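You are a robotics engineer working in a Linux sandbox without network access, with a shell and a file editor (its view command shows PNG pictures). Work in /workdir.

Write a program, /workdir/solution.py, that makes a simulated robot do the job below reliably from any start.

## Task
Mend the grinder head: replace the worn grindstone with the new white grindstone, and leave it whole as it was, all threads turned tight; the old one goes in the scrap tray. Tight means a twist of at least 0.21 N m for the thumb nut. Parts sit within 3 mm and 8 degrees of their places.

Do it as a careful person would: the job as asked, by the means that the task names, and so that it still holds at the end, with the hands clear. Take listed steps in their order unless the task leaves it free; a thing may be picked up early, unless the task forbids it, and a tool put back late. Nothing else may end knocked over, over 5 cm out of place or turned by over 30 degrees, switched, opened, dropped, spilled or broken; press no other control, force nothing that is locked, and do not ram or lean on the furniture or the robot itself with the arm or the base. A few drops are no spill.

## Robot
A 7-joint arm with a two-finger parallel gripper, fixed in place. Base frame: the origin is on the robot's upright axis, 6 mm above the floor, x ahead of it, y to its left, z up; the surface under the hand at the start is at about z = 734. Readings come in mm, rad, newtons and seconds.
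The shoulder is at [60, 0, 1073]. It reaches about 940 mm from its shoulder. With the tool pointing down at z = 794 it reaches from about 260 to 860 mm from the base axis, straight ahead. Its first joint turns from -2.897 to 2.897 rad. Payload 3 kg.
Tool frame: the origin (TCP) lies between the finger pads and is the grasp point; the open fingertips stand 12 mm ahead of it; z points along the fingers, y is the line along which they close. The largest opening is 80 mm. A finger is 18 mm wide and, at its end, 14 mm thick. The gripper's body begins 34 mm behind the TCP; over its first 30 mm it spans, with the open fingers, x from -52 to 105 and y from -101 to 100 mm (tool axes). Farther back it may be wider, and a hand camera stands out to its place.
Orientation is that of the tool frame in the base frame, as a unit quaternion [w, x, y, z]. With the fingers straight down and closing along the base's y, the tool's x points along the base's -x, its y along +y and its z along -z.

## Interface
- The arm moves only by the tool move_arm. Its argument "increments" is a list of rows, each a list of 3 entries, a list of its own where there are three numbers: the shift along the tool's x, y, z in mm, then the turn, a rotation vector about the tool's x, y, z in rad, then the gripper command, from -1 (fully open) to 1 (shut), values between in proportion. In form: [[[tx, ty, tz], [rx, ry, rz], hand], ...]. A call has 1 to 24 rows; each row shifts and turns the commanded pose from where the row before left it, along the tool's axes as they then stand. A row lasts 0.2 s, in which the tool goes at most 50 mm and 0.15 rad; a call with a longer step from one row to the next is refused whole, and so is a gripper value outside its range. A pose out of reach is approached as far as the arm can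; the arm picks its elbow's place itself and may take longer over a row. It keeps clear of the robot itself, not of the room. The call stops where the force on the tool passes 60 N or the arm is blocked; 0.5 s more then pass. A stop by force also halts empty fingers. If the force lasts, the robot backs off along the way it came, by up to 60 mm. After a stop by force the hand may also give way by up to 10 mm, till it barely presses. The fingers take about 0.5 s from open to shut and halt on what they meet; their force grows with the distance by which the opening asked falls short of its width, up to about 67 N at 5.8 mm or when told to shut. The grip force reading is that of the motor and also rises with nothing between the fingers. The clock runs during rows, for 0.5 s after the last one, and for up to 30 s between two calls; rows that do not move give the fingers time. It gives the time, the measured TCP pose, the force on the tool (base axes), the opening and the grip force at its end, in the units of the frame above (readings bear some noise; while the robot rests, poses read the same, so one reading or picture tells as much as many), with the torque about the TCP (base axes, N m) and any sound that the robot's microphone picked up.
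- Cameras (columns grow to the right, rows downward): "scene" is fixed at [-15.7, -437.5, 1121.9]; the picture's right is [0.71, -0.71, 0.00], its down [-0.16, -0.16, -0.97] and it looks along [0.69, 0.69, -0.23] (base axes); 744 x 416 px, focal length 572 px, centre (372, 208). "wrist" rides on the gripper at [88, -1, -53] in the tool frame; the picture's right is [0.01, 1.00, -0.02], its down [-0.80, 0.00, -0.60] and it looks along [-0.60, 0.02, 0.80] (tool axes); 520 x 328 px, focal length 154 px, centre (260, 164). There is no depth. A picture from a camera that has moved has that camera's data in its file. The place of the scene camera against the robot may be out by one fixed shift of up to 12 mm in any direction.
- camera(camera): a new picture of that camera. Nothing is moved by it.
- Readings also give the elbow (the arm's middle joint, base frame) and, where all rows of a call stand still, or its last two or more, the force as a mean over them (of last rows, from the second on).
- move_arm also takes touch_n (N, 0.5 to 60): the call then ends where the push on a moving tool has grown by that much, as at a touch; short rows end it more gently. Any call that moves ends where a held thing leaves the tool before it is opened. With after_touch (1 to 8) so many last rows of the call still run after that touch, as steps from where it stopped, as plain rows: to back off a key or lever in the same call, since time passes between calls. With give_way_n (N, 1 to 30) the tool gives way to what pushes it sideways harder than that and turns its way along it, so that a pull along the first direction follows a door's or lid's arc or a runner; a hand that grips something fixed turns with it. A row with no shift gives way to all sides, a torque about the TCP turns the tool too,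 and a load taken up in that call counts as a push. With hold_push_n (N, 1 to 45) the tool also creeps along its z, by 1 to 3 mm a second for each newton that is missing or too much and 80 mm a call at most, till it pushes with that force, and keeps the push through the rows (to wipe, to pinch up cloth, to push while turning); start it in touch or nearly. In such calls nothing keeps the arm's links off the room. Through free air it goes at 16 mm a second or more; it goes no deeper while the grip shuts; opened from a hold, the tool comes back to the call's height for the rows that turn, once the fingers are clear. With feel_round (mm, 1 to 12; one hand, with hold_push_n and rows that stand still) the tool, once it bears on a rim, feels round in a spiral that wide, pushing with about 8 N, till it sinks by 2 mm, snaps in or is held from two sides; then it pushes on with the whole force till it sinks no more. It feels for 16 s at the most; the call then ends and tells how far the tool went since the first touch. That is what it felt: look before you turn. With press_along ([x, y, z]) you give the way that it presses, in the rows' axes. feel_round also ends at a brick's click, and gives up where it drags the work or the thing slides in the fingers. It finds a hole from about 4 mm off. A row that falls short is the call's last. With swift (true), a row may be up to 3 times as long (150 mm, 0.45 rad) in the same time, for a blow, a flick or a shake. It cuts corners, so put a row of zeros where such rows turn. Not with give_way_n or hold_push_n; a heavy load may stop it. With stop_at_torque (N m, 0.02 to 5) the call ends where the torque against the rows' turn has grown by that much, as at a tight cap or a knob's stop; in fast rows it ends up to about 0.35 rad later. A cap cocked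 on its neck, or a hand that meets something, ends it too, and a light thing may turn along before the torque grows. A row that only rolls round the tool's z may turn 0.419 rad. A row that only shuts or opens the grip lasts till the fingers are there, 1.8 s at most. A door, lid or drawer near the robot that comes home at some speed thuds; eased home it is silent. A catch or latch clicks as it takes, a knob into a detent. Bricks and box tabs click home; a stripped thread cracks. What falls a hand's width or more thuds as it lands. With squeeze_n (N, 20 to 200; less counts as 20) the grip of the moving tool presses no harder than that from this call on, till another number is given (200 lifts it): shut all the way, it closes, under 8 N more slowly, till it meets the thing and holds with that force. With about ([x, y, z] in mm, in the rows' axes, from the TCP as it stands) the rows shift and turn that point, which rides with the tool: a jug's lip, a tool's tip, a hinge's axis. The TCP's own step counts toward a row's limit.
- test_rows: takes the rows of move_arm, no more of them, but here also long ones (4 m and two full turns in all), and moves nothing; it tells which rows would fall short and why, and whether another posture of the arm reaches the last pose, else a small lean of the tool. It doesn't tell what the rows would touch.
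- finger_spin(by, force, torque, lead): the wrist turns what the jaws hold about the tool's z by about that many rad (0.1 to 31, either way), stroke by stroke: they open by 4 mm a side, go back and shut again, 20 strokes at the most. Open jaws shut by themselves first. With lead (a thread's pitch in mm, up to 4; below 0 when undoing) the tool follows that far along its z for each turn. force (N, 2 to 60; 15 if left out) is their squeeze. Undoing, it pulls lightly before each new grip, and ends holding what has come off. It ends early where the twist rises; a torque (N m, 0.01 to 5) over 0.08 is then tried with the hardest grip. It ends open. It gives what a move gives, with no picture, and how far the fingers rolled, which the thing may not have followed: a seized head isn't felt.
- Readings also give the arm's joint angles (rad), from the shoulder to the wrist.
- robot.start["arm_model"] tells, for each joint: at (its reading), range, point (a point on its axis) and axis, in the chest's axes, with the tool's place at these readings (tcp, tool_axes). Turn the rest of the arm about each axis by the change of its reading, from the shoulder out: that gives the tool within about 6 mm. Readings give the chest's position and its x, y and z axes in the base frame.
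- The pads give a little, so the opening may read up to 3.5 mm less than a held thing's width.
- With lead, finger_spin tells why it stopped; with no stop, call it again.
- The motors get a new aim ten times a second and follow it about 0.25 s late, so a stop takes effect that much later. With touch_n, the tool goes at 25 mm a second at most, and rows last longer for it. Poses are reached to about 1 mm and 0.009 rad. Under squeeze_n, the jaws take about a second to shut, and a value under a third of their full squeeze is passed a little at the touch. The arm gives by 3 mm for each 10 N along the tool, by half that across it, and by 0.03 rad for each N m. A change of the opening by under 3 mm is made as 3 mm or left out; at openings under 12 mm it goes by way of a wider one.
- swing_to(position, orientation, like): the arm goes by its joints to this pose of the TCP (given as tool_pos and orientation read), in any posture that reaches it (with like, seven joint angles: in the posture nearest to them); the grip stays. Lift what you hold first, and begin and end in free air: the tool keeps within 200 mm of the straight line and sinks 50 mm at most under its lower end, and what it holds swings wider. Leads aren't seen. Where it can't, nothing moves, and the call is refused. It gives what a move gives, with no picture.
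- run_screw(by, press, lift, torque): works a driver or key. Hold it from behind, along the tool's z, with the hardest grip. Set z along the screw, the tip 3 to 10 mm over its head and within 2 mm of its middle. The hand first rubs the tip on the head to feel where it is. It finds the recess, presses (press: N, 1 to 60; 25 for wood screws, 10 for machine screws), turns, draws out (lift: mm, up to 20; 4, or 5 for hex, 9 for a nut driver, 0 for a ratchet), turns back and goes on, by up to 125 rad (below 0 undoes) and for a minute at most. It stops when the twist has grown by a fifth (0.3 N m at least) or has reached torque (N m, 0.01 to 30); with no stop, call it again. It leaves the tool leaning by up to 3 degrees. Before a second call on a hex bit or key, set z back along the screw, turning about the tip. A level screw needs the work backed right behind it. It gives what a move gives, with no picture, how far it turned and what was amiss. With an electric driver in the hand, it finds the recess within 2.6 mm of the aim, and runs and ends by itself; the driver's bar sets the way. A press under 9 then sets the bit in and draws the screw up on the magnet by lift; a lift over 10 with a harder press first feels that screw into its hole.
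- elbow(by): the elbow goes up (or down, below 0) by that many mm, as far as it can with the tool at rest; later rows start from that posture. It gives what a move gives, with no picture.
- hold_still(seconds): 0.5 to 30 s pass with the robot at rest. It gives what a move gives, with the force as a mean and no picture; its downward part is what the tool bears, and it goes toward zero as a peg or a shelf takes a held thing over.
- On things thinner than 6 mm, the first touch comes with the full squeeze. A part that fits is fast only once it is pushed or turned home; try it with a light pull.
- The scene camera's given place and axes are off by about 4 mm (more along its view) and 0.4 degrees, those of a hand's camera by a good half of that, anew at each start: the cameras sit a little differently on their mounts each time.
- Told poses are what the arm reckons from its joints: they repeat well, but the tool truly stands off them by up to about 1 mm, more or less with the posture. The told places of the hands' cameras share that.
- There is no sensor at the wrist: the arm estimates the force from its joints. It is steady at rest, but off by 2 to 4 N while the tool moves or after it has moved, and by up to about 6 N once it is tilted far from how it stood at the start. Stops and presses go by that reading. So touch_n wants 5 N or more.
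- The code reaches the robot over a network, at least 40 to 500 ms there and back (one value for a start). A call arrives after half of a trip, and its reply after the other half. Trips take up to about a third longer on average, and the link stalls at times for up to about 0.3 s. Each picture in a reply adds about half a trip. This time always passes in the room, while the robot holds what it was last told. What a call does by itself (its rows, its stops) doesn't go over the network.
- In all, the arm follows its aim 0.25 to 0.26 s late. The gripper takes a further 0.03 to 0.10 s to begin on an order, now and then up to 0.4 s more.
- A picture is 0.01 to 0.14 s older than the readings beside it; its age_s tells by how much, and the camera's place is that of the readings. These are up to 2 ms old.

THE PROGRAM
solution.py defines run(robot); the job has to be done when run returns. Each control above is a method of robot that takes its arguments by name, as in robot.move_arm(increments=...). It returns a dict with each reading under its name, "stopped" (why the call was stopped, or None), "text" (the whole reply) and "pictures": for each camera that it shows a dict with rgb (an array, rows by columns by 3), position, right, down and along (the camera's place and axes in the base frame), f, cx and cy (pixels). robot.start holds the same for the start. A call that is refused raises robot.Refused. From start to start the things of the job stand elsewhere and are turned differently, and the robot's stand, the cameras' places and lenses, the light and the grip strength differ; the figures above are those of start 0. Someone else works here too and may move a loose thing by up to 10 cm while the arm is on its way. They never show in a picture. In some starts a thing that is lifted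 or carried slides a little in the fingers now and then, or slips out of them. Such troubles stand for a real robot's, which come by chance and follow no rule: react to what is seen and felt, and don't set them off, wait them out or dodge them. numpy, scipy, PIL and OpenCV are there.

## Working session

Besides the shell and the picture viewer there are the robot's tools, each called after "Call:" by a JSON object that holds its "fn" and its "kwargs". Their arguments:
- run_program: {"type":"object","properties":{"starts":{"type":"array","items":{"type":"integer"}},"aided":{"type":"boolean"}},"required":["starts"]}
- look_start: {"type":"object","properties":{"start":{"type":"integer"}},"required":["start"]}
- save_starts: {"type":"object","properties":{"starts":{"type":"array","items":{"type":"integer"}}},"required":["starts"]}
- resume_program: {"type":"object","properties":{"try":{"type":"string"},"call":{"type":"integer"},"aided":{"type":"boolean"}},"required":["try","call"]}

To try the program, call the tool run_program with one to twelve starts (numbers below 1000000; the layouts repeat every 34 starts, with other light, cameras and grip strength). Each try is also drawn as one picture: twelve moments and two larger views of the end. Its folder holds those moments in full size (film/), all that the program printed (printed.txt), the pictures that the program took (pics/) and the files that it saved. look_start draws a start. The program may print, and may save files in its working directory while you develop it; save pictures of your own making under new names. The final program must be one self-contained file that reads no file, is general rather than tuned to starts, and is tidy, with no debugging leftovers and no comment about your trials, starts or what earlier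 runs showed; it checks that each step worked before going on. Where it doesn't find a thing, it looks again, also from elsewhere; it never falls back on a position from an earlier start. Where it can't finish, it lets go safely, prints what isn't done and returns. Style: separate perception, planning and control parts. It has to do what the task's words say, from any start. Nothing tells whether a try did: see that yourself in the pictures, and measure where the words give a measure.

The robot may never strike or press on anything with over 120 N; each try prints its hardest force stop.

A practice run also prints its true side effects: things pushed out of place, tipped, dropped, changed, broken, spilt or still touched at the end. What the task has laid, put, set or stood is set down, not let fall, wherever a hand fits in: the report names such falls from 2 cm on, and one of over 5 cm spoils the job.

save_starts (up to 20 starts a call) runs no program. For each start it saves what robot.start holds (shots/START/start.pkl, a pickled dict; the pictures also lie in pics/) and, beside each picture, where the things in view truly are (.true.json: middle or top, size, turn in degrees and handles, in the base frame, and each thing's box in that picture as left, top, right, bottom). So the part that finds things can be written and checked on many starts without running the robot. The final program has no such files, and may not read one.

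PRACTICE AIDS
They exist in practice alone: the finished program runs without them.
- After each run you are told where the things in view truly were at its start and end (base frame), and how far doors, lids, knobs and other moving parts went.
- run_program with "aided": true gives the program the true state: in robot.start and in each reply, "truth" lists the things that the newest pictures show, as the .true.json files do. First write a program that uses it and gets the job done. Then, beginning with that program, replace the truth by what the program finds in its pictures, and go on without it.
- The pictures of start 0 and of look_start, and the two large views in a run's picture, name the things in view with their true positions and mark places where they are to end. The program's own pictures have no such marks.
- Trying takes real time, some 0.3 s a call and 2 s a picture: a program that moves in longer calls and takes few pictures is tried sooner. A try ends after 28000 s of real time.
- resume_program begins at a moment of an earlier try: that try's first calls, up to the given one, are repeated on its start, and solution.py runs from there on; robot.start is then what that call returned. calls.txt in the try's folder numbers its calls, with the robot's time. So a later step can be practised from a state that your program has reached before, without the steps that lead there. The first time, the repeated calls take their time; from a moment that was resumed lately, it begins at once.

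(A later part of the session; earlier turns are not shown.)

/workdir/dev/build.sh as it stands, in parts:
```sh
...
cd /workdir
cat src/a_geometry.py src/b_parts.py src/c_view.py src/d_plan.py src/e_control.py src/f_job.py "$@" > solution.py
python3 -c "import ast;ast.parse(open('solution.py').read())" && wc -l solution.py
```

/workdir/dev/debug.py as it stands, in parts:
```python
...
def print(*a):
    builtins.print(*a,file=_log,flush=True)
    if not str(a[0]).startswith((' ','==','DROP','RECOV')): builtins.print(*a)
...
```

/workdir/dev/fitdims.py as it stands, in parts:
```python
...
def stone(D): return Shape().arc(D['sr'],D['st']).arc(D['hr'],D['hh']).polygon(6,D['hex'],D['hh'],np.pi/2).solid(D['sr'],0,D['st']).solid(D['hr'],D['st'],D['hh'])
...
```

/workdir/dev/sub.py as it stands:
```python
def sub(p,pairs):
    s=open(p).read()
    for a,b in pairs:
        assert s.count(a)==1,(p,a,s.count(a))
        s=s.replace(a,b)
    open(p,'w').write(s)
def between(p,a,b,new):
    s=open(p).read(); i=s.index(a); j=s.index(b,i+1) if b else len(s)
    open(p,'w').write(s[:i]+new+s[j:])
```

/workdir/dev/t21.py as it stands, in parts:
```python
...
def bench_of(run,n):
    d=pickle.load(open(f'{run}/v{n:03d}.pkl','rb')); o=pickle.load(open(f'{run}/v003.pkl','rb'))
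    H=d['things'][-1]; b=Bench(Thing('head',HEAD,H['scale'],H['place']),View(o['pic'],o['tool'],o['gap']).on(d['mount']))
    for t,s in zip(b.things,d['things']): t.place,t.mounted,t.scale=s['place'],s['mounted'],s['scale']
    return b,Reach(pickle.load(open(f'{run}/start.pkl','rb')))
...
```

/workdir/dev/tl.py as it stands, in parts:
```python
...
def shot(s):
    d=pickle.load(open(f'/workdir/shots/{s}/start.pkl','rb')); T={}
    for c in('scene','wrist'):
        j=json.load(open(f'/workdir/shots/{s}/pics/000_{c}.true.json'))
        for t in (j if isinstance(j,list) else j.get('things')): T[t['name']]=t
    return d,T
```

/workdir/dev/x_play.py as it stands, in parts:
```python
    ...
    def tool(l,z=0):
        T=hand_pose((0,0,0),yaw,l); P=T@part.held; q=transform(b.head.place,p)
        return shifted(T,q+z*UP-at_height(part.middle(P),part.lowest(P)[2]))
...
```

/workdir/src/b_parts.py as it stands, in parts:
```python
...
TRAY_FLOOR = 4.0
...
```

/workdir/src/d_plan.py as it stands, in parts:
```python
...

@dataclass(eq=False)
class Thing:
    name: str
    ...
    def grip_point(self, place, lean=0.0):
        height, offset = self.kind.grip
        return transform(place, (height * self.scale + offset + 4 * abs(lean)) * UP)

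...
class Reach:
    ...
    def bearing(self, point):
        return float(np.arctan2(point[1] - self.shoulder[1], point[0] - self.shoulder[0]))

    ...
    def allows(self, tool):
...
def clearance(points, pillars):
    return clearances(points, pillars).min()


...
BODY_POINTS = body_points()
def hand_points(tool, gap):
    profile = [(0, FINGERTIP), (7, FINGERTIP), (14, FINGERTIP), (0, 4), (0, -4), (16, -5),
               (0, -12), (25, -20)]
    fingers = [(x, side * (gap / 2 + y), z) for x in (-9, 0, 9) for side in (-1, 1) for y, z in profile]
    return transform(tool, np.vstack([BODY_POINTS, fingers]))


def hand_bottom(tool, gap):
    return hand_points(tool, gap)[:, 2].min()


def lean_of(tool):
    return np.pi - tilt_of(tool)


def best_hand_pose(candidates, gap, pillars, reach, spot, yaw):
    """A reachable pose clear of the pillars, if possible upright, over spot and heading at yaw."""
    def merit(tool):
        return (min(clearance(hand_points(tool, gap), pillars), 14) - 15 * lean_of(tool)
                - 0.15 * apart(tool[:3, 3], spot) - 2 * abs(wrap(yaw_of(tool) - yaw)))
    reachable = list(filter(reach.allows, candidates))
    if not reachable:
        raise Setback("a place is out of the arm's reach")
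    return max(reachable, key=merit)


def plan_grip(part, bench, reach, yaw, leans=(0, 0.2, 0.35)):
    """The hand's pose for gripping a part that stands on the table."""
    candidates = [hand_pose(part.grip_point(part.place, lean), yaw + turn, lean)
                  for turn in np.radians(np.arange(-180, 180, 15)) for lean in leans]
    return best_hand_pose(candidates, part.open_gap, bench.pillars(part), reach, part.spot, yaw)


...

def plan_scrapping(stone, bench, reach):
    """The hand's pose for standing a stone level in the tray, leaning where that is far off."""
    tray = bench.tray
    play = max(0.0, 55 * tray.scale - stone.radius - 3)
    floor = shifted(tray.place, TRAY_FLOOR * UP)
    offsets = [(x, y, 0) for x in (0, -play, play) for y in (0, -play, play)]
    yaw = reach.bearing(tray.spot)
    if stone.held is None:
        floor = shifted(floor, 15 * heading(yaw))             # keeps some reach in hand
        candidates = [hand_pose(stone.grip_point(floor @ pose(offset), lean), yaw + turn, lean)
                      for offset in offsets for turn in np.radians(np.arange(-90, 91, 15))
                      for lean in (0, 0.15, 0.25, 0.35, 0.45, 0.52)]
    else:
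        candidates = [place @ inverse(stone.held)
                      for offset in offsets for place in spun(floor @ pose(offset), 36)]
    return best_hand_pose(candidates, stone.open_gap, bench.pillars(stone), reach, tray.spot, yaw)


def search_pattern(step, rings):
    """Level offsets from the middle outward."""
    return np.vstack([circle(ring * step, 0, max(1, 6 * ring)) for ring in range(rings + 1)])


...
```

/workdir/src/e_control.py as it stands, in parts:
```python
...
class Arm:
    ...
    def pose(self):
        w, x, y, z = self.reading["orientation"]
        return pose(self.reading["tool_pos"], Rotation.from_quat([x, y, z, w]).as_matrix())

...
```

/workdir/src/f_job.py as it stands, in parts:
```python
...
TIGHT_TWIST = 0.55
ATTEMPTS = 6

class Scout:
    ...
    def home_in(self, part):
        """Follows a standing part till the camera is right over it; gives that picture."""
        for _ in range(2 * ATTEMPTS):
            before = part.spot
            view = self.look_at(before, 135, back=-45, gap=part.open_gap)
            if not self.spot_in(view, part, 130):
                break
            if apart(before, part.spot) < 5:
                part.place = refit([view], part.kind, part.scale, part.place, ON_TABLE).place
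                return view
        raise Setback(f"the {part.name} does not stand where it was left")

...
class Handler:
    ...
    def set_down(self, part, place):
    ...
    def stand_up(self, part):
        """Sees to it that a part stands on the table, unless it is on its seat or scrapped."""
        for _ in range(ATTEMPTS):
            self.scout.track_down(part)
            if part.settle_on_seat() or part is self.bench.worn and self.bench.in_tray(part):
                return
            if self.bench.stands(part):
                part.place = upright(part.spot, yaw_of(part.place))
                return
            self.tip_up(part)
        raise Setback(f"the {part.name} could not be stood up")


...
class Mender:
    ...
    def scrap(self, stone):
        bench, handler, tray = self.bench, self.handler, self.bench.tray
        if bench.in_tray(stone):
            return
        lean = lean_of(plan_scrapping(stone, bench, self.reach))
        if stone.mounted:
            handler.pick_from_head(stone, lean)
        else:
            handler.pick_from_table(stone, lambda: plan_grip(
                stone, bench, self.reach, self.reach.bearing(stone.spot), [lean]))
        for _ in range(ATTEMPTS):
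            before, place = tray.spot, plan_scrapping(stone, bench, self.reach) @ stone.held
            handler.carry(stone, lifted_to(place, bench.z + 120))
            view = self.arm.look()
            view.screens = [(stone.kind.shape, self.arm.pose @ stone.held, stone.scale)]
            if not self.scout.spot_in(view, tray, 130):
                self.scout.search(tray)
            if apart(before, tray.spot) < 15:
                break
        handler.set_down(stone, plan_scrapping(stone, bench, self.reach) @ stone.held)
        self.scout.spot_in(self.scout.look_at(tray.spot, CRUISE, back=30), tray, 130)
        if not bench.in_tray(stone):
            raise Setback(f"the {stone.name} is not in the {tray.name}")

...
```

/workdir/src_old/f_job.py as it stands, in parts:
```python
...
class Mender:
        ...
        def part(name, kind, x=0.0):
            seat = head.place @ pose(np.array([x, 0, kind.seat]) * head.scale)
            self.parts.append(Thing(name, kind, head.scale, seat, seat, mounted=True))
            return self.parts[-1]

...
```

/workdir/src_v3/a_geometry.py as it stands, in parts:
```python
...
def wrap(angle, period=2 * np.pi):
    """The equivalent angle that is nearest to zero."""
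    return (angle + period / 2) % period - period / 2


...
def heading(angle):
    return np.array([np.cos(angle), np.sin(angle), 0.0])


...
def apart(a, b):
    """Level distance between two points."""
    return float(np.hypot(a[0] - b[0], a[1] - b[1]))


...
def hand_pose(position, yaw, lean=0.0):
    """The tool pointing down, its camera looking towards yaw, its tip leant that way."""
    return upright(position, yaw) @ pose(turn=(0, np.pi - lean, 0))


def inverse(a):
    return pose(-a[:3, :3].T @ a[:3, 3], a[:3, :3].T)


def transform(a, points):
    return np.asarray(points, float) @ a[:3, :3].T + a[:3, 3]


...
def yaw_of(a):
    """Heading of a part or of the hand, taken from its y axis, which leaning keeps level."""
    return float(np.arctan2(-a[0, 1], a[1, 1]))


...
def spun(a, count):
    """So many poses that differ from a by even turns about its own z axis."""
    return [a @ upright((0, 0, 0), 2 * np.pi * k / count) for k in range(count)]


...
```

```bash
cd /workdir && grep -n "spot scrap\|HEAD" runs/027_start50/log.txt | cut -c1-200; grep -n -B2 "spot scrap" runs/027_start50/log.txt | cut -c1-200; grep -n -A70 "== scrap" runs/027_start49/log.txt | grep -v "picture\|test\|examine n" | cut -c1-260
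```

```text
10:   HEAD [536.24 595.42 728.74] yaw -51.9 tilt 0.0 1.0011 q 0.63 mount [ 0.01 -0.12  0.88] [-2.8  -0.73  1.52] []
17:   HEAD [536.77 594.6  729.74] yaw -51.3 tilt 0.0 1.004 q 0.63 mount [-1.34  0.23  0.06] [-3.58  0.07  2.06] []
26:   HEAD [536.72 594.61 731.4 ] yaw -51.4 tilt 0.0 0.9969 q 0.62 mount [-1.39  0.7   0.32] [-4.1   0.6   1.27] []
30:   spot scrap tray True [459.88 779.89 731.4 ] yaw -58.9 tilt 0.0 moved 200.6
28-   spot white grindstone True [591.87 386.95 731.4 ] yaw -28.5 tilt 0.0 moved 214.9
29-   sightings [(0.58, 460, 780), (0.58, 460, 780), (0.56, 460, 781)]
30:   spot scrap tray True [459.88 779.89 731.4 ] yaw -58.9 tilt 0.0 moved 200.6
160:== scrap(worn grindstone) call 119
161-== pick_from_head(worn grindstone) call 119
162-  #120 t295.8 reach_round n11 p[495.2, 489.9, 847.6] y38.1 l0 F[2.5, 1.9, -1.7] Mz-0.22 g41.5/0.1 
163-  #121 t297.6 reach_round n5 p[495.0, 489.2, 823.4] y38.1 l0 F[3.4, 0.8, 1.6] Mz-0.21 g41.5/0.0 
164-  #122 t299.2 shut_on n2 p[495.2, 489.1, 823.6] y38.1 l0 F[2.9, 0.6, 1.1] Mz-0.21 g25.2/40.5 
165-  #123 t302.0 draw_off n14 p[495.5, 489.5, 841.9] y38.1 l0 F[1.5, 3.6, -2.5] Mz-0.32 g11.9/41.9 stopped in row 10: the force on the tool changed by as much as was asked; the commanded pose now lies on the row's line, as far along as the tool got
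166-!! SETBACK draw_off(worn grindstone) the worn grindstone is not between the jaws
167-== free_hand(worn grindstone) call 123
168-  #124 t303.4 free_hand n22 p[495.5, 489.5, 841.9] y38.1 l0 F[0.7, 1.4, -2.4] Mz-0.27 g11.9/41.9 stopped in row 3: the force on the tool changed by as much as was asked; the commanded pose now lies on the row's line, as far along as the tool got
169-== back_off() call 124
170-  #125 t304.6 back_off n1 p[495.5, 489.5, 842.0] y38.0 l0 F[0.5, 0.5, -2.5] Mz-0.14 g41.1/0.1 
171-  #126 t306.0 back_off n3 p[495.0, 489.5, 876.8] y38.0 l0 F[3.3, -0.4, -1.7] Mz-0.15 g41.1/0.0 
172-  #127 t307.1 back_off n1 p[495.4, 488.6, 911.1] y38.1 l0 F[2.9, 0.6, -2.3] Mz0.02 g41.1/0.0 
173-== stand_up(worn grindstone) call 127
174-== track_down(worn grindstone) call 127
175-  #128 t309.5 track_down n7 p[376.4, 341.9, 1057.8] y47.5 l0 F[0.7, 0.2, -1.0] Mz-0.21 g79.9/0.0 
185-   EXAMINE worn grindstone | 16 19 | 495.2 489.1 792.6 | q 0.51 [495.7 488.7 815.1] 1 true [] cpu 15
186-== tip_up(worn grindstone) call 137
189-   RIGHTING worn grindstone lean 1 x.z -0.03 y.z 0.0 width 25 landing 0 room 8.3 cpu 20
190-  #140 t360.9 tip_up n14 p[496.6, 487.7, 870.9] y131.8 l1 F[1.4, 0.5, -0.3] Mz0.0 g39.1/0.0 
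191-  #141 t363.9 tip_up n11 p[495.9, 488.7, 830.8] y131.9 l1 F[1.7, 2.6, -1.6] Mz0.02 g39.1/0.1 
192-  #142 t365.6 tip_up n2 p[496.0, 488.8, 831.0] y131.9 l1 F[1.9, 2.0, -2.0] Mz-0.03 g25.2/41.0 
193-  #143 t369.9 tip_up n12 p[496.2, 487.8, 913.6] y131.9 l1 F[2.8, 1.9, -4.6] Mz-0.27 g25.2/41.0 
194-  #144 t373.6 tip_up n14 p[166.9, 556.6, 913.3] y126.1 l2 F[2.1, 1.4, -3.5] Mz0.01 g25.2/41.0 
195-  #145 t379.6 tip_up n22 p[166.6, 556.4, 780.3] y125.6 l1 F[1.4, 0.3, -2.6] Mz-0.03 g0.0/31.8 stopped in row 19: the held thing left the tool; the commanded pose is now the measured one
196-!! SETBACK tip_up(worn grindstone) the arm was stopped on its way
197-== free_hand(worn grindstone) call 145
198-== back_off() call 145
199-  #146 t380.9 back_off n1 p[166.6, 556.4, 780.4] y125.6 l1 F[1.6, 0.4, -2.6] Mz-0.04 g40.8/0.1 
200-  #147 t382.3 back_off n3 p[167.2, 555.4, 815.8] y125.6 l1 F[1.4, 0.8, -1.9] Mz-0.21 g40.8/0.0 
201-  #148 t383.7 back_off n3 p[167.9, 554.8, 912.2] y125.6 l0 F[2.2, 0.9, -1.2] Mz-0.15 g40.8/0.1 
202-== stand_up(worn grindstone) call 148
203-== track_down(worn grindstone) call 148
212-   EXAMINE worn grindstone | 20 23 | 166.4 556.6 736.8 | q 0.7 [165.9 558.2 751.8] 0 true [] cpu 15
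213:== scrap(worn grindstone) call 156
214-== pick_from_table(worn grindstone) call 156
215-  #157 t426.0 home_in n24 p[175.2, 602.1, 912.2] y79.0 l0 F[2.8, 0.3, -1.3] Mz-0.16 g40.8/0.1 
216-  #158 t427.0 home_in n1 p[174.1, 602.0, 871.8] y79.3 l0 F[2.9, 0.2, -1.7] Mz-0.17 g40.8/0.0 
218-   sightings [(0.79, 166, 559), (0.16, 234, 658), (0.15, 244, 475)]
219-   spot worn grindstone True [165.8  558.58 736.8 ] yaw -1.0 tilt 0.0 moved 0.4
220-  #160 t430.4 reach_round n5 p[165.8, 558.7, 791.2] y79.2 l0 F[2.3, 1.2, -1.6] Mz-0.21 g40.8/0.0 
221-  #161 t432.2 reach_round n5 p[166.2, 558.0, 767.1] y79.2 l0 F[0.9, -0.1, -1.6] Mz0.09 g40.8/0.1 
223-   standing q 0.78 [165.82 558.61 736.56] yaw -1.3 tilt 0.0 moved [ 0.02  0.04 -0.24]
224-  #163 t434.7 shut_on n2 p[166.1, 557.9, 767.3] y79.2 l0 F[0.7, -0.3, -1.7] Mz0.1 g25.2/41.9 
226-   hold pick_f q 0.76 d [-0.84 -0.01 -0.07] rot deg [-0.   -1.66 -0.28]
227-  #165 t436.5 pick_from_table n2 p[165.8, 558.4, 779.9] y79.3 l0 F[5.6, 0.8, -4.2] Mz-0.27 g25.2/41.9 
228-== carry(worn grindstone) call 165
229-  #166 t439.9 carry n13 p[178.1, 568.5, 899.5] y78.2 l0 F[0.5, 0.2, -1.0] Mz-0.07 g0.0/28.7 heard: thud | stopped in row 6: the held thing left the tool; the commanded pose is now the measured one
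230-!! SETBACK carry(worn grindstone) the arm was stopped on its way
231-== free_hand(worn grindstone) call 166
232-== back_off() call 166
233-  #167 t441.2 back_off n1 p[178.4, 568.4, 899.4] y78.2 l0 F[0.8, 0.1, -0.8] Mz-0.15 g40.8/0.1 
234-  #168 t442.8 back_off n3 p[177.5, 568.5, 935.2] y78.2 l0 F[2.7, 0.0, -1.5] Mz-0.18 g40.8/0.1 
235-  #169 t443.9 back_off n1 p[177.6, 568.6, 935.1] y78.2 l0 F[2.8, -0.1, -1.4] Mz-0.18 g40.8/0.1 
236-== stand_up(worn grindstone) call 169
237-== track_down(worn grindstone) call 169
246-   EXAMINE worn grindstone | 27 30 | 178.2 569.1 736.8 | q 0.68 [168.5 557.5 751.8] 0 true [] cpu 15
247:== scrap(worn grindstone) call 177
248-== pick_from_table(worn grindstone) call 177
249-  #178 t484.6 home_in n24 p[177.2, 602.0, 912.0] y78.6 l0 F[1.8, 1.7, -0.8] Mz-0.26 g40.8/0.0 
250-  #179 t485.6 home_in n1 p[177.3, 602.0, 872.5] y78.8 l0 F[0.9, 2.0, -1.4] Mz-0.07 g40.8/0.0 
252-   sightings [(0.79, 169, 558), (0.16, 245, 474), (0.15, 262, 606)]
253-   spot worn grindstone True [168.73 557.99 736.8 ] yaw -128.7 tilt 0.0 moved 0.5
254-  #181 t489.2 reach_round n5 p[168.9, 558.1, 791.3] y78.8 l0 F[0.5, 0.8, -0.3] Mz-0.03 g40.8/0.0 
255-  #182 t491.1 reach_round n5 p[168.6, 558.5, 766.8] y78.8 l0 F[0.7, 3.0, -1.4] Mz-0.12 g40.8/0.1 
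257-   standing q 0.78 [168.48 557.82 736.98] yaw -125.9 tilt 0.0 moved [-0.26 -0.2   0.18]
258-  #184 t493.5 shut_on n2 p[168.5, 558.5, 766.9] y78.8 l0 F[1.4, 3.0, -1.0] Mz-0.23 g25.5/41.8 
260-   hold pick_f q 0.8 d [-0.59 -0.04 -0.08] rot deg [ 0.   -1.15 -0.17]
261-  #186 t495.3 pick_from_table n2 p[168.4, 558.1, 779.0] y78.8 l0 F[0.8, 2.3, -5.1] Mz-0.44 g25.5/41.5 
262-== carry(worn grindstone) call 186
263-  #187 t500.1 carry n13 p[316.4, 687.4, 887.7] y70.6 l0 F[2.3, 2.5, -5.7] Mz-0.13 g25.5/42.0 
265-   sightings [(0.72, 317, 690), (0.65, 315, 688), (0.42, 320, 696)]
266-   spot scrap tray True [316.65 689.98 736.8 ] yaw -73.3 tilt 0.0 moved 3.8
267-== set_down(worn grindstone) call 188
268-  #189 t504.4 carry n5 p[317.0, 690.8, 811.3] y71.0 l0 F[2.6, -0.4, -2.2] Mz-0.07 g25.5/41.8 
270-   hold update q 0.72 d [0.1  0.18 0.65] rot deg [-0.    0.69  0.34]
271-   held worn grindstone [316.95 690.11 781.2 ] yaw -133.3 tilt 0.2
272-  #191 t507.2 set_down n7 p[316.9, 691.4, 779.2] y71.0 l0 F[2.4, 3.5, -3.8] Mz-0.19 g25.5/41.5 
273-  #192 t509.4 set_down n8 p[316.5, 691.3, 770.5] y71.0 l0 F[1.4, 1.4, -3.7] Mz0.0 g25.5/41.5 stopped in row 7: the force on the tool changed by as much as was asked; the commanded pose now lies on the row's line, as far along as the tool got
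274-   LETGO worn grindstone [316.4  690.58 740.4 ] yaw -133.3 tilt 0.2 vs seat [-178.85  201.43  -52.2 ] over table 3.6
275-  #193 t510.6 let_go n1 p[316.4, 691.5, 770.7] y71.0 l0 F[1.4, 0.9, -1.9] Mz-0.05 g41.5/0.1 
276-  #194 t511.9 let_go n2 p[317.1, 690.3, 794.0] y71.0 l0 F[3.1, 1.1, -2.1] Mz-0.38 g41.5/0.1 
277-  #195 t513.6 scrap n4 p[306.2, 662.1, 912.1] y69.6 l0 F[1.1, 0.4, -1.8] Mz-0.21 g41.5/0.0 
279-   sightings [(0.66, 316, 691), (0.56, 314, 690), (0.48, 321, 701)]
280-   spot scrap tray True [315.93 691.23 736.8 ] yaw -73.0 tilt 0.0 moved 1.4
281-== put_on(white grindstone) call 196
282-== pick_from_table(white grindstone) call 196
283-  #197 t517.8 home_in n10 p[354.4, 287.9, 872.5] y44.2 l0 F[2.1, 1.3, -1.6] Mz-0.14 g41.5/0.1 
285-   sightings [(0.84, 323, 257), (0.09, 217, 272)]
286-   spot white grindstone True [322.59 256.88 736.8 ] yaw -37.7 tilt 0.0 moved 0.1
287-  #199 t521.6 reach_round n6 p[321.8, 257.2, 791.0] y52.2 l0 F[3.0, 1.8, -1.7] Mz-0.15 g41.5/0.0 
288-  #200 t523.5 reach_round n5 p[322.4, 257.5, 767.3] y52.2 l0 F[3.5, 2.1, -3.5] Mz-0.19 g41.5/0.1 
290-   standing q 0.79 [322.42 256.95 736.87] yaw -37.8 tilt 0.0 moved [-0.18  0.08  0.07]
291-  #202 t525.6 shut_on n2 p[322.4, 257.3, 767.4] y52.2 l0 F[3.7, 2.1, -3.6] Mz-0.17 g25.2/40.9 
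293-   hold pick_f q 0.83 d [ 0.34  0.01 -0.11] rot deg [-0.    0.39 -0.  ]
294-  #204 t527.5 pick_from_table n2 p[322.5, 256.7, 779.5] y52.2 l0 F[-0.2, 1.8, -3.6] Mz-0.38 g25.2/40.2 
295-== slide_on(white grindstone) call 204
296-  #205 t531.6 carry n16 p[495.2, 490.2, 898.2] y38.3 l0 F[1.0, 3.4, -3.3] Mz-0.11 g25.2/40.3 
298-   hold update q 0.81 d [-0.18 -0.21 -0.11] rot deg [ 0.   -0.17 -0.15]
299-   held white grindstone [494.78 490.1  867.6 ] yaw -51.7 tilt 0.2
300-  #207 t533.5 slide_on n2 p[494.9, 490.4, 891.4] y38.3 l0 F[3.7, -0.1, -3.5] Mz-0.03 g25.2/41.3 
301-  #208 t539.1 slide_on n24 p[495.6, 489.9, 823.1] y38.3 l0 F[1.4, 2.2, 1.1] Mz0.12 g25.2/40.8 
302-  #209 t540.2 slide_on n1 p[495.8, 489.9, 823.0] y38.2 l0 F[-0.7, 1.1, 6.1] Mz0.05 g25.2/40.6 
303-== let_go(white grindstone) call 209
304-   LETGO white grindstone [495.51 489.79 792.4 ] yaw -51.9 tilt 0.2 vs seat [ 0.27  0.64 -0.2 ] over table 55.6
305-  #210 t541.9 let_go n1 p[495.7, 489.6, 823.1] y38.2 l0 F[1.3, 2.7, -0.9] Mz0.2 g41.1/0.1 
306-  #211 t543.1 let_go n2 p[495.5, 489.8, 847.0] y38.2 l0 F[2.1, 0.6, -1.2] Mz-0.2 g41.1/0.0 
307-== put_on(auger) call 211
308-== pick_from_table(auger) call 211
309-  #212 t545.9 home_in n9 p[646.8, 302.2, 871.9] y27.7 l0 F[1.7, 1.0, -3.0] Mz-0.12 g45.2/0.0 
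311-   sightings [(0.79, 607, 282), (0.36, 518, 372), (0.2, 536, 282)]
312-   spot auger True [606.58 282.3  736.8 ] yaw -52.6 tilt 0.0 moved 0.3
313-  #214 t549.7 reach_round n6 p[606.7, 283.4, 796.9] y37.8 l0 F[3.5, -0.4, -1.8] Mz-0.24 g45.2/0.1 
314-  #215 t551.9 reach_round n7 p[606.9, 283.4, 764.4] y37.7 l0 F[4.5, -0.1, -1.7] Mz-0.16 g45.2/0.0 
316-   standing q 0.75 [606.58 282.34 736.79] yaw -52.1 tilt 0.0 moved [-0.    0.04 -0.01]
317-  #217 t554.0 shut_on n2 p[607.0, 283.1, 764.7] y37.7 l0 F[3.8, 0.0, -2.2] Mz-0.14 g29.6/42.2 
```

```bash
cd /workdir && cat > dev/t23.py <<'EOF'
import sys; sys.argv=['x']
__name__='x'
exec(open('/workdir/dev/t21.py').read())
b,reach=bench_of('runs/027_start50',12)
print(b.z,b.tray.spot,b.tray.scale,reach.shoulder,reach.length,reach.hand_length,reach.hand_offset,apart(b.tray.spot,reach.shoulder))
for lean in (0,.15,.35,.45,.52,.6,.7):
    yaw=0.
    rs=[r for r in range(300,1000,2) if reach.allows(hand_pose(reach.shoulder*(1,1,0)+(r,0,b.z+34),yaw,lean))]
    T=hand_pose(b.worn.grip_point(pose((0,0,4)),lean),0,lean)
    print(lean,min(rs),max(rs),'hand bottom',transform(T,BODY_POINTS)[:,2].min().round(1),hand_bottom(T,40).round(1))
import glob
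ds=[]
for s in range(34):
    try: d,T=shot(s)
    except Exception as e: continue
    k=[k for k in T if 'scrap' in k]
    if k:
        t=T[k[0]]; p=t.get('middle') or t.get('top') or t.get('centre'); ds.append((round(apart(p,(60,0))),s))
print(sorted(ds)[::-1])
EOF
python3 dev/t23.py; ls -d runs/*start16
```

```text
731.4 [459.88 779.89 731.4 ] 0.9800422694767433 [  60.     0.  1073.1] 719.3874628789238 207.03799 88.03019938504002 876.4370628102566
0 300 790 hand bottom 66.1 20.1
0.15 300 816 hand bottom 61.8 19.5
0.35 412 848 hand bottom 49.9 19.2
0.45 490 860 hand bottom 39.0 19.2
0.52 542 866 hand bottom 31.4 19.3
0.6 600 872 hand bottom 22.6 19.5
0.7 668 878 hand bottom 11.8 11.8
[(873, 16), (839, 9), (830, 3), (805, 10), (803, 19), (800, 28), (797, 29), (796, 26), (788, 23), (780, 5), (775, 21), (774, 2), (773, 1), (772, 7), (770, 33), (765, 0), (762, 31), (754, 24), (734, 15), (731, 14), (723, 22), (723, 11), (718, 32), (716, 20), (703, 6), (698, 13), (694, 30), (688, 18), (664, 8), (663, 27), (644, 4), (605, 25), (571, 12), (480, 17)]
runs/013_start16
runs/014_start16
runs/015_start16
runs/018_start16
```

```bash
cd /workdir && cat > /tmp/e4.py <<'EOF'
exec(open('/workdir/dev/sub.py').read())
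between('src/d_plan.py','def plan_scrapping(','def search_pattern','''def tray_places(stone, tray):
    """Poses in which a stone stands level in the tray, clear of its walls."""
    play = max(0.0, 55 * tray.scale - stone.radius - 3)
    return [tray.place @ pose((x, y, TRAY_FLOOR))
            for x in (0, -play, play) for y in (0, -play, play)]


def scrapping_lean(stone, bench, reach):
    """How far the hand has to lean to get a stone into the tray with some reach to spare."""
    yaw = reach.bearing(bench.tray.spot)
    spare = 15 * heading(yaw)
    candidates = [hand_pose(stone.grip_point(place, lean) + spare, yaw + turn, lean)
                  for place in tray_places(stone, bench.tray)
                  for turn in np.radians(np.arange(-90, 91, 15))
                  for lean in (0, 0.15, 0.25, 0.35, 0.45, 0.52)]
    if not any(map(reach.allows, candidates)):
        return MOST_LEAN
    return lean_of(best_hand_pose(candidates, stone, bench, reach, bench.tray.spot, yaw))


def plan_scrapping(stone, bench, reach):
    """The pose in the tray for a stone that is held."""
    candidates = [turned @ inverse(stone.held)
                  for place in tray_places(stone, bench.tray) for turned in spun(place, 36)]
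    spot = bench.tray.spot
    return best_hand_pose(candidates, stone, bench, reach, spot, reach.bearing(spot)) @ stone.held


''')
sub('src/d_plan.py',[
('''def best_hand_pose(candidates, gap, pillars, reach, spot, yaw):
    """A reachable pose clear of the pillars, if possible upright, over spot and heading at yaw."""
    def merit(tool):
        return (min(clearance(hand_points(tool, gap), pillars), 14) - 15 * lean_of(tool)
                - 0.15 * apart(tool[:3, 3], spot) - 2 * abs(wrap(yaw_of(tool) - yaw)))
''','''def best_hand_pose(candidates, part, bench, reach, spot, yaw):
    """A pose in reach and clear of other things, if possible upright, over spot, heading at yaw."""
    pillars = bench.pillars(part)

    def merit(tool):
        return (min(clearance(hand_points(tool, part.open_gap), pillars), 14) - 15 * lean_of(tool)
                - 0.15 * apart(tool[:3, 3], spot) - 2 * abs(wrap(yaw_of(tool) - yaw)))

'''),
("best_hand_pose(candidates, part.open_gap, bench.pillars(part), reach, part.spot, yaw)","best_hand_pose(candidates, part, bench, reach, part.spot, yaw)"),
("""best_hand_pose(candidates, part.open_gap, bench.pillars(part), reach,
                          place[:3, 3], yaw) @ part.held""","best_hand_pose(candidates, part, bench, reach, place[:3, 3], yaw) @ part.held"),
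("""@dataclass(eq=False)
class Thing:""","""MOST_LEAN = 0.58                 # of a hand that takes a stone out of the head


@dataclass(eq=False)
class Thing:"""),
])
sub('src/f_job.py',[
("lean = lean_of(plan_scrapping(stone, bench, self.reach))","lean = scrapping_lean(stone, bench, self.reach)"),
("tray.spot, plan_scrapping(stone, bench, self.reach) @ stone.held","tray.spot, plan_scrapping(stone, bench, self.reach)"),
("handler.set_down(stone, plan_scrapping(stone, bench, self.reach) @ stone.held)","handler.set_down(stone, plan_scrapping(stone, bench, self.reach))"),
("ATTEMPTS = 6","ATTEMPTS = 9"),
("range(2 * ATTEMPTS)","range(ATTEMPTS)"),
])
EOF
python3 /tmp/e4.py && dev/build.sh dev/debug.py
```

```text
2164 solution.py
```

Call:
{"fn": "run_program", "kwargs": {"starts": [50,51,52,53,54,55,56,57,58,59]}}

```text
start 50: the program ran to its end; ended at 683 s after 304 calls; force stops 0; side effects: none; picture: runs/028_start50/film.png
truly, at the start (base frame, mm): white grindstone middle [591.0, 386.0, 746.0], turned -36.0 degrees; upper grinding plate middle [537.0, 595.0, 812.0], turned -51.0 degrees; throat cover middle [537.0, 595.0, 834.0], turned -51.0 degrees; thumb nut middle [492.0, 650.0, 830.0], turned -112.0 degrees; thumb nut middle [581.0, 540.0, 829.0], turned 97.0 degrees; millhead scrap top [460.0, 776.0, 735.0], turned -60.0 degrees
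truly, at the end (base frame, mm): feed auger middle [537.0, 595.0, 830.0], turned -50.0 degrees; upper grinding plate middle [537.0, 595.0, 812.0], turned -51.0 degrees; throat cover middle [538.0, 595.0, 834.0], turned -51.0 degrees; thumb nut middle [492.0, 650.0, 828.0], turned -5.0 degrees; thumb nut middle [581.0, 540.0, 828.0], turned -5.0 degrees; worn grindstone middle [458.0, 767.0, 750.0], turned -40.0 degrees; millhead scrap top [460.0, 776.0, 735.0], turned -60.0 degrees; scrap tray middle [460.0, 776.0, 747.0], turned -60.0 degrees
!! SETBACK pick_from_table(white grindstone) the white grindstone is no longer where it was
The grinder head is mended.

start 51: the program ran to its end; ended at 882 s after 334 calls; force stops 0; side effects: none; picture: runs/028_start51/film.png
truly, at the start (base frame, mm): white grindstone middle [460.0, 218.0, 762.0], turned -159.0 degrees; feed auger middle [529.0, 436.0, 846.0], turned -50.0 degrees; upper grinding plate middle [529.0, 436.0, 828.0], turned -50.0 degrees; throat cover middle [529.0, 436.0, 850.0], turned -50.0 degrees; thumb nut middle [483.0, 490.0, 845.0], turned -64.0 degrees; thumb nut middle [574.0, 382.0, 844.0], turned 92.0 degrees; millhead scrap top [364.0, 371.0, 751.0], turned -78.0 degrees; scrap tray middle [364.0, 371.0, 763.0], turned -78.0 degrees
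truly, at the end (base frame, mm): feed auger middle [529.0, 436.0, 846.0], turned -51.0 degrees; upper grinding plate middle [529.0, 436.0, 828.0], turned -50.0 degrees; throat cover middle [529.0, 435.0, 850.0], turned -50.0 degrees; thumb nut middle [483.0, 490.0, 843.0], turned 14.0 degrees; thumb nut middle [574.0, 382.0, 843.0], turned -7.0 degrees; worn grindstone middle [368.0, 372.0, 766.0], turned -48.0 degrees; millhead scrap top [364.0, 371.0, 751.0], turned -78.0 degrees; scrap tray middle [364.0, 371.0, 763.0], turned -78.0 degrees; leaflet middle [728.0, 635.0, 889.0], turned -66.0 degrees
!! SETBACK carry(cover) the arm was stopped on its way
The grinder head is mended.

start 52: the program ran to its end; ended at 620 s after 285 calls; force stops 0; side effects: none; picture: runs/028_start52/film.png
truly, at the start (base frame, mm): white grindstone middle [539.0, 426.0, 761.0], turned -72.0 degrees; feed auger middle [420.0, 574.0, 846.0], turned -41.0 degrees; upper grinding plate middle [420.0, 574.0, 828.0], turned -41.0 degrees; throat cover middle [420.0, 574.0, 850.0], turned -41.0 degrees; thumb nut middle [366.0, 620.0, 844.0], turned 176.0 degrees; thumb nut middle [474.0, 527.0, 846.0], turned -54.0 degrees; millhead scrap top [231.0, 666.0, 751.0], turned -37.0 degrees
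truly, at the end (base frame, mm): feed auger middle [420.0, 574.0, 846.0], turned -41.0 degrees; upper grinding plate middle [421.0, 574.0, 828.0], turned -41.0 degrees; throat cover middle [421.0, 573.0, 850.0], turned -41.0 degrees; thumb nut middle [366.0, 620.0, 843.0], turned 86.0 degrees; thumb nut middle [474.0, 527.0, 843.0], turned 38.0 degrees; worn grindstone middle [231.0, 667.0, 765.0], turned -17.0 degrees; millhead scrap top [231.0, 666.0, 751.0], turned -37.0 degrees; scrap tray middle [231.0, 666.0, 762.0], turned -37.0 degrees
The grinder head is mended.

start 53: the program ran to its end; ended at 756 s after 458 calls; force stops 0; side effects: none; picture: runs/028_start53/film.png
truly, at the start (base frame, mm): white grindstone middle [539.0, 366.0, 749.0], turned 95.0 degrees; feed auger middle [538.0, 584.0, 832.0], turned -43.0 degrees; upper grinding plate middle [538.0, 584.0, 814.0], turned -43.0 degrees; throat cover middle [538.0, 584.0, 836.0], turned -43.0 degrees; thumb nut middle [488.0, 631.0, 831.0], turned -91.0 degrees; thumb nut middle [589.0, 537.0, 829.0], turned -43.0 degrees; millhead scrap top [405.0, 725.0, 739.0], turned -44.0 degrees
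truly, at the end (base frame, mm): feed auger middle [539.0, 584.0, 832.0], turned -43.0 degrees; upper grinding plate middle [539.0, 584.0, 814.0], turned -43.0 degrees; throat cover middle [539.0, 584.0, 836.0], turned -43.0 degrees; thumb nut middle [488.0, 631.0, 829.0], turned -3.0 degrees; thumb nut middle [589.0, 537.0, 829.0], turned 58.0 degrees; worn grindstone middle [405.0, 725.0, 753.0], turned -81.0 degrees; millhead scrap top [405.0, 726.0, 739.0], turned -44.0 degrees; scrap tray middle [405.0, 726.0, 750.0], turned -44.0 degrees; leaflet middle [716.0, 763.0, 872.0], turned -47.0 degrees
The grinder head is mended.

start 54: the program ran to its end; ended at 763 s after 331 calls; force stops 0; side effects: none; picture: runs/028_start54/film.png
truly, at the start (base frame, mm): white grindstone middle [497.0, 430.0, 763.0], turned -2.0 degrees; feed auger middle [554.0, 608.0, 848.0], turned -41.0 degrees; upper grinding plate middle [554.0, 608.0, 829.0], turned -41.0 degrees; throat cover middle [554.0, 608.0, 852.0], turned -41.0 degrees; thumb nut middle [501.0, 654.0, 845.0], turned -41.0 degrees; thumb nut middle [607.0, 562.0, 846.0], turned 119.0 degrees; millhead scrap top [335.0, 662.0, 753.0], turned -22.0 degrees
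truly, at the end (base frame, mm): feed auger middle [554.0, 608.0, 848.0], turned -42.0 degrees; upper grinding plate middle [554.0, 609.0, 829.0], turned -41.0 degrees; throat cover middle [555.0, 608.0, 852.0], turned -41.0 degrees; thumb nut middle [501.0, 654.0, 845.0], turned 49.0 degrees; thumb nut middle [607.0, 562.0, 845.0], turned 44.0 degrees; worn grindstone middle [336.0, 663.0, 767.0], turned -22.0 degrees; millhead scrap top [335.0, 662.0, 753.0], turned -22.0 degrees; scrap tray middle [335.0, 662.0, 764.0], turned -22.0 degrees
!! SETBACK carry(auger) the arm was stopped on its way
!! SETBACK pick_from_table(cover) the cover is no longer where it was
The grinder head is mended.

start 55: the program ran to its end; ended at 745 s after 357 calls; force stops 0; side effects: none; picture: runs/028_start55/film.png
truly, at the start (base frame, mm): white grindstone middle [690.0, 408.0, 749.0], turned 79.0 degrees; upper grinding plate middle [583.0, 538.0, 815.0], turned -48.0 degrees; throat cover middle [583.0, 538.0, 837.0], turned -48.0 degrees; thumb nut middle [535.0, 590.0, 832.0], turned 90.0 degrees; thumb nut middle [630.0, 486.0, 833.0], turned -54.0 degrees; millhead scrap top [402.0, 695.0, 738.0], turned -26.0 degrees; scrap tray middle [402.0, 695.0, 748.0], turned -26.0 degrees
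truly, at the end (base frame, mm): feed auger middle [583.0, 538.0, 833.0], turned -48.0 degrees; upper grinding plate middle [583.0, 538.0, 815.0], turned -48.0 degrees; throat cover middle [583.0, 538.0, 837.0], turned -48.0 degrees; thumb nut middle [535.0, 590.0, 830.0], turned -59.0 degrees; thumb nut middle [630.0, 486.0, 830.0], turned -29.0 degrees; worn grindstone middle [404.0, 695.0, 752.0], turned -26.0 degrees; millhead scrap top [402.0, 695.0, 738.0], turned -26.0 degrees; scrap tray middle [402.0, 695.0, 748.0], turned -26.0 degrees; leaflet middle [737.0, 696.0, 864.0], turned -49.0 degrees
The grinder head is mended.

start 56: the program ran to its end; ended at 673 s after 327 calls; force stops 0; side effects: none; picture: runs/028_start56/film.png
truly, at the start (base frame, mm): white grindstone middle [540.0, 322.0, 752.0], turned -11.0 degrees; feed auger middle [560.0, 590.0, 839.0], turned -45.0 degrees; upper grinding plate middle [560.0, 590.0, 820.0], turned -45.0 degrees; throat cover middle [560.0, 590.0, 842.0], turned -45.0 degrees; thumb nut middle [509.0, 641.0, 836.0], turned 77.0 degrees; thumb nut middle [610.0, 539.0, 838.0], turned -83.0 degrees; millhead scrap top [360.0, 658.0, 742.0], turned -49.0 degrees
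truly, at the end (base frame, mm): feed auger middle [559.0, 590.0, 839.0], turned -45.0 degrees; upper grinding plate middle [560.0, 590.0, 820.0], turned -45.0 degrees; throat cover middle [560.0, 590.0, 842.0], turned -45.0 degrees; thumb nut middle [509.0, 641.0, 836.0], turned 62.0 degrees; thumb nut middle [610.0, 539.0, 836.0], turned 74.0 degrees; worn grindstone middle [361.0, 650.0, 757.0], turned -29.0 degrees; millhead scrap top [360.0, 658.0, 742.0], turned -49.0 degrees; scrap tray middle [360.0, 658.0, 754.0], turned -49.0 degrees
The grinder head is mended.

start 57: the program ran to its end; ended at 595 s after 289 calls; force stops 0; side effects: none; picture: runs/028_start57/film.png
truly, at the start (base frame, mm): white grindstone middle [628.0, 397.0, 759.0], turned 64.0 degrees; feed auger middle [482.0, 588.0, 844.0], turned -48.0 degrees; upper grinding plate middle [482.0, 588.0, 825.0], turned -48.0 degrees; throat cover middle [482.0, 588.0, 847.0], turned -48.0 degrees; thumb nut middle [436.0, 641.0, 843.0], turned -118.0 degrees; thumb nut middle [529.0, 536.0, 841.0], turned -48.0 degrees; millhead scrap top [315.0, 746.0, 749.0], turned -37.0 degrees
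truly, at the end (base frame, mm): feed auger middle [483.0, 589.0, 844.0], turned -108.0 degrees; upper grinding plate middle [483.0, 589.0, 825.0], turned -48.0 degrees; throat cover middle [483.0, 588.0, 847.0], turned -49.0 degrees; thumb nut middle [436.0, 641.0, 841.0], turned -6.0 degrees; thumb nut middle [529.0, 536.0, 841.0], turned 65.0 degrees; worn grindstone middle [316.0, 745.0, 763.0], turned -17.0 degrees; millhead scrap top [315.0, 746.0, 749.0], turned -37.0 degrees; scrap tray middle [315.0, 746.0, 760.0], turned -37.0 degrees; leaflet middle [697.0, 700.0, 872.0], turned -44.0 degrees
The grinder head is mended.

start 58: the program ran to its end; ended at 786 s after 390 calls; force stops 0; side effects: none; picture: runs/028_start58/film.png
truly, at the start (base frame, mm): white grindstone middle [526.0, 472.0, 753.0], turned -124.0 degrees; feed auger middle [418.0, 660.0, 835.0], turned -40.0 degrees; upper grinding plate middle [418.0, 660.0, 817.0], turned -40.0 degrees; throat cover middle [418.0, 660.0, 839.0], turned -40.0 degrees; thumb nut middle [365.0, 704.0, 832.0], turned -40.0 degrees; thumb nut middle [471.0, 617.0, 834.0], turned -130.0 degrees; millhead scrap top [214.0, 738.0, 743.0], turned -7.0 degrees
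truly, at the end (base frame, mm): feed auger middle [418.0, 660.0, 835.0], turned -39.0 degrees; upper grinding plate middle [419.0, 661.0, 817.0], turned -40.0 degrees; throat cover middle [419.0, 661.0, 839.0], turned -40.0 degrees; thumb nut middle [365.0, 704.0, 832.0], turned 43.0 degrees; thumb nut middle [471.0, 617.0, 832.0], turned -53.0 degrees; worn grindstone middle [214.0, 742.0, 757.0], turned -7.0 degrees; millhead scrap top [214.0, 738.0, 743.0], turned -7.0 degrees; scrap tray middle [214.0, 738.0, 754.0], turned -7.0 degrees
The grinder head is mended.

start 59: the program ran to its end; ended at 844 s after 405 calls; force stops 0; side effects: none; picture: runs/028_start59/film.png
truly, at the start (base frame, mm): white grindstone middle [659.0, 300.0, 757.0], turned -82.0 degrees; feed auger middle [580.0, 495.0, 839.0], turned -48.0 degrees; upper grinding plate middle [580.0, 495.0, 821.0], turned -48.0 degrees; throat cover middle [580.0, 495.0, 843.0], turned -48.0 degrees; thumb nut middle [534.0, 546.0, 838.0], turned 60.0 degrees; thumb nut middle [626.0, 444.0, 837.0], turned -144.0 degrees; millhead scrap top [380.0, 514.0, 747.0], turned -40.0 degrees
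truly, at the end (base frame, mm): feed auger middle [580.0, 495.0, 839.0], turned -47.0 degrees; upper grinding plate middle [580.0, 495.0, 821.0], turned -48.0 degrees; throat cover middle [580.0, 494.0, 843.0], turned -48.0 degrees; thumb nut middle [534.0, 546.0, 837.0], turned -50.0 degrees; thumb nut middle [626.0, 444.0, 837.0], turned -14.0 degrees; worn grindstone middle [379.0, 515.0, 761.0], turned -34.0 degrees; millhead scrap top [380.0, 514.0, 747.0], turned -40.0 degrees; scrap tray middle [380.0, 514.0, 759.0], turned -40.0 degrees
!! SETBACK carry(right thumb nut) the arm was stopped on its way
The grinder head is mended.
```

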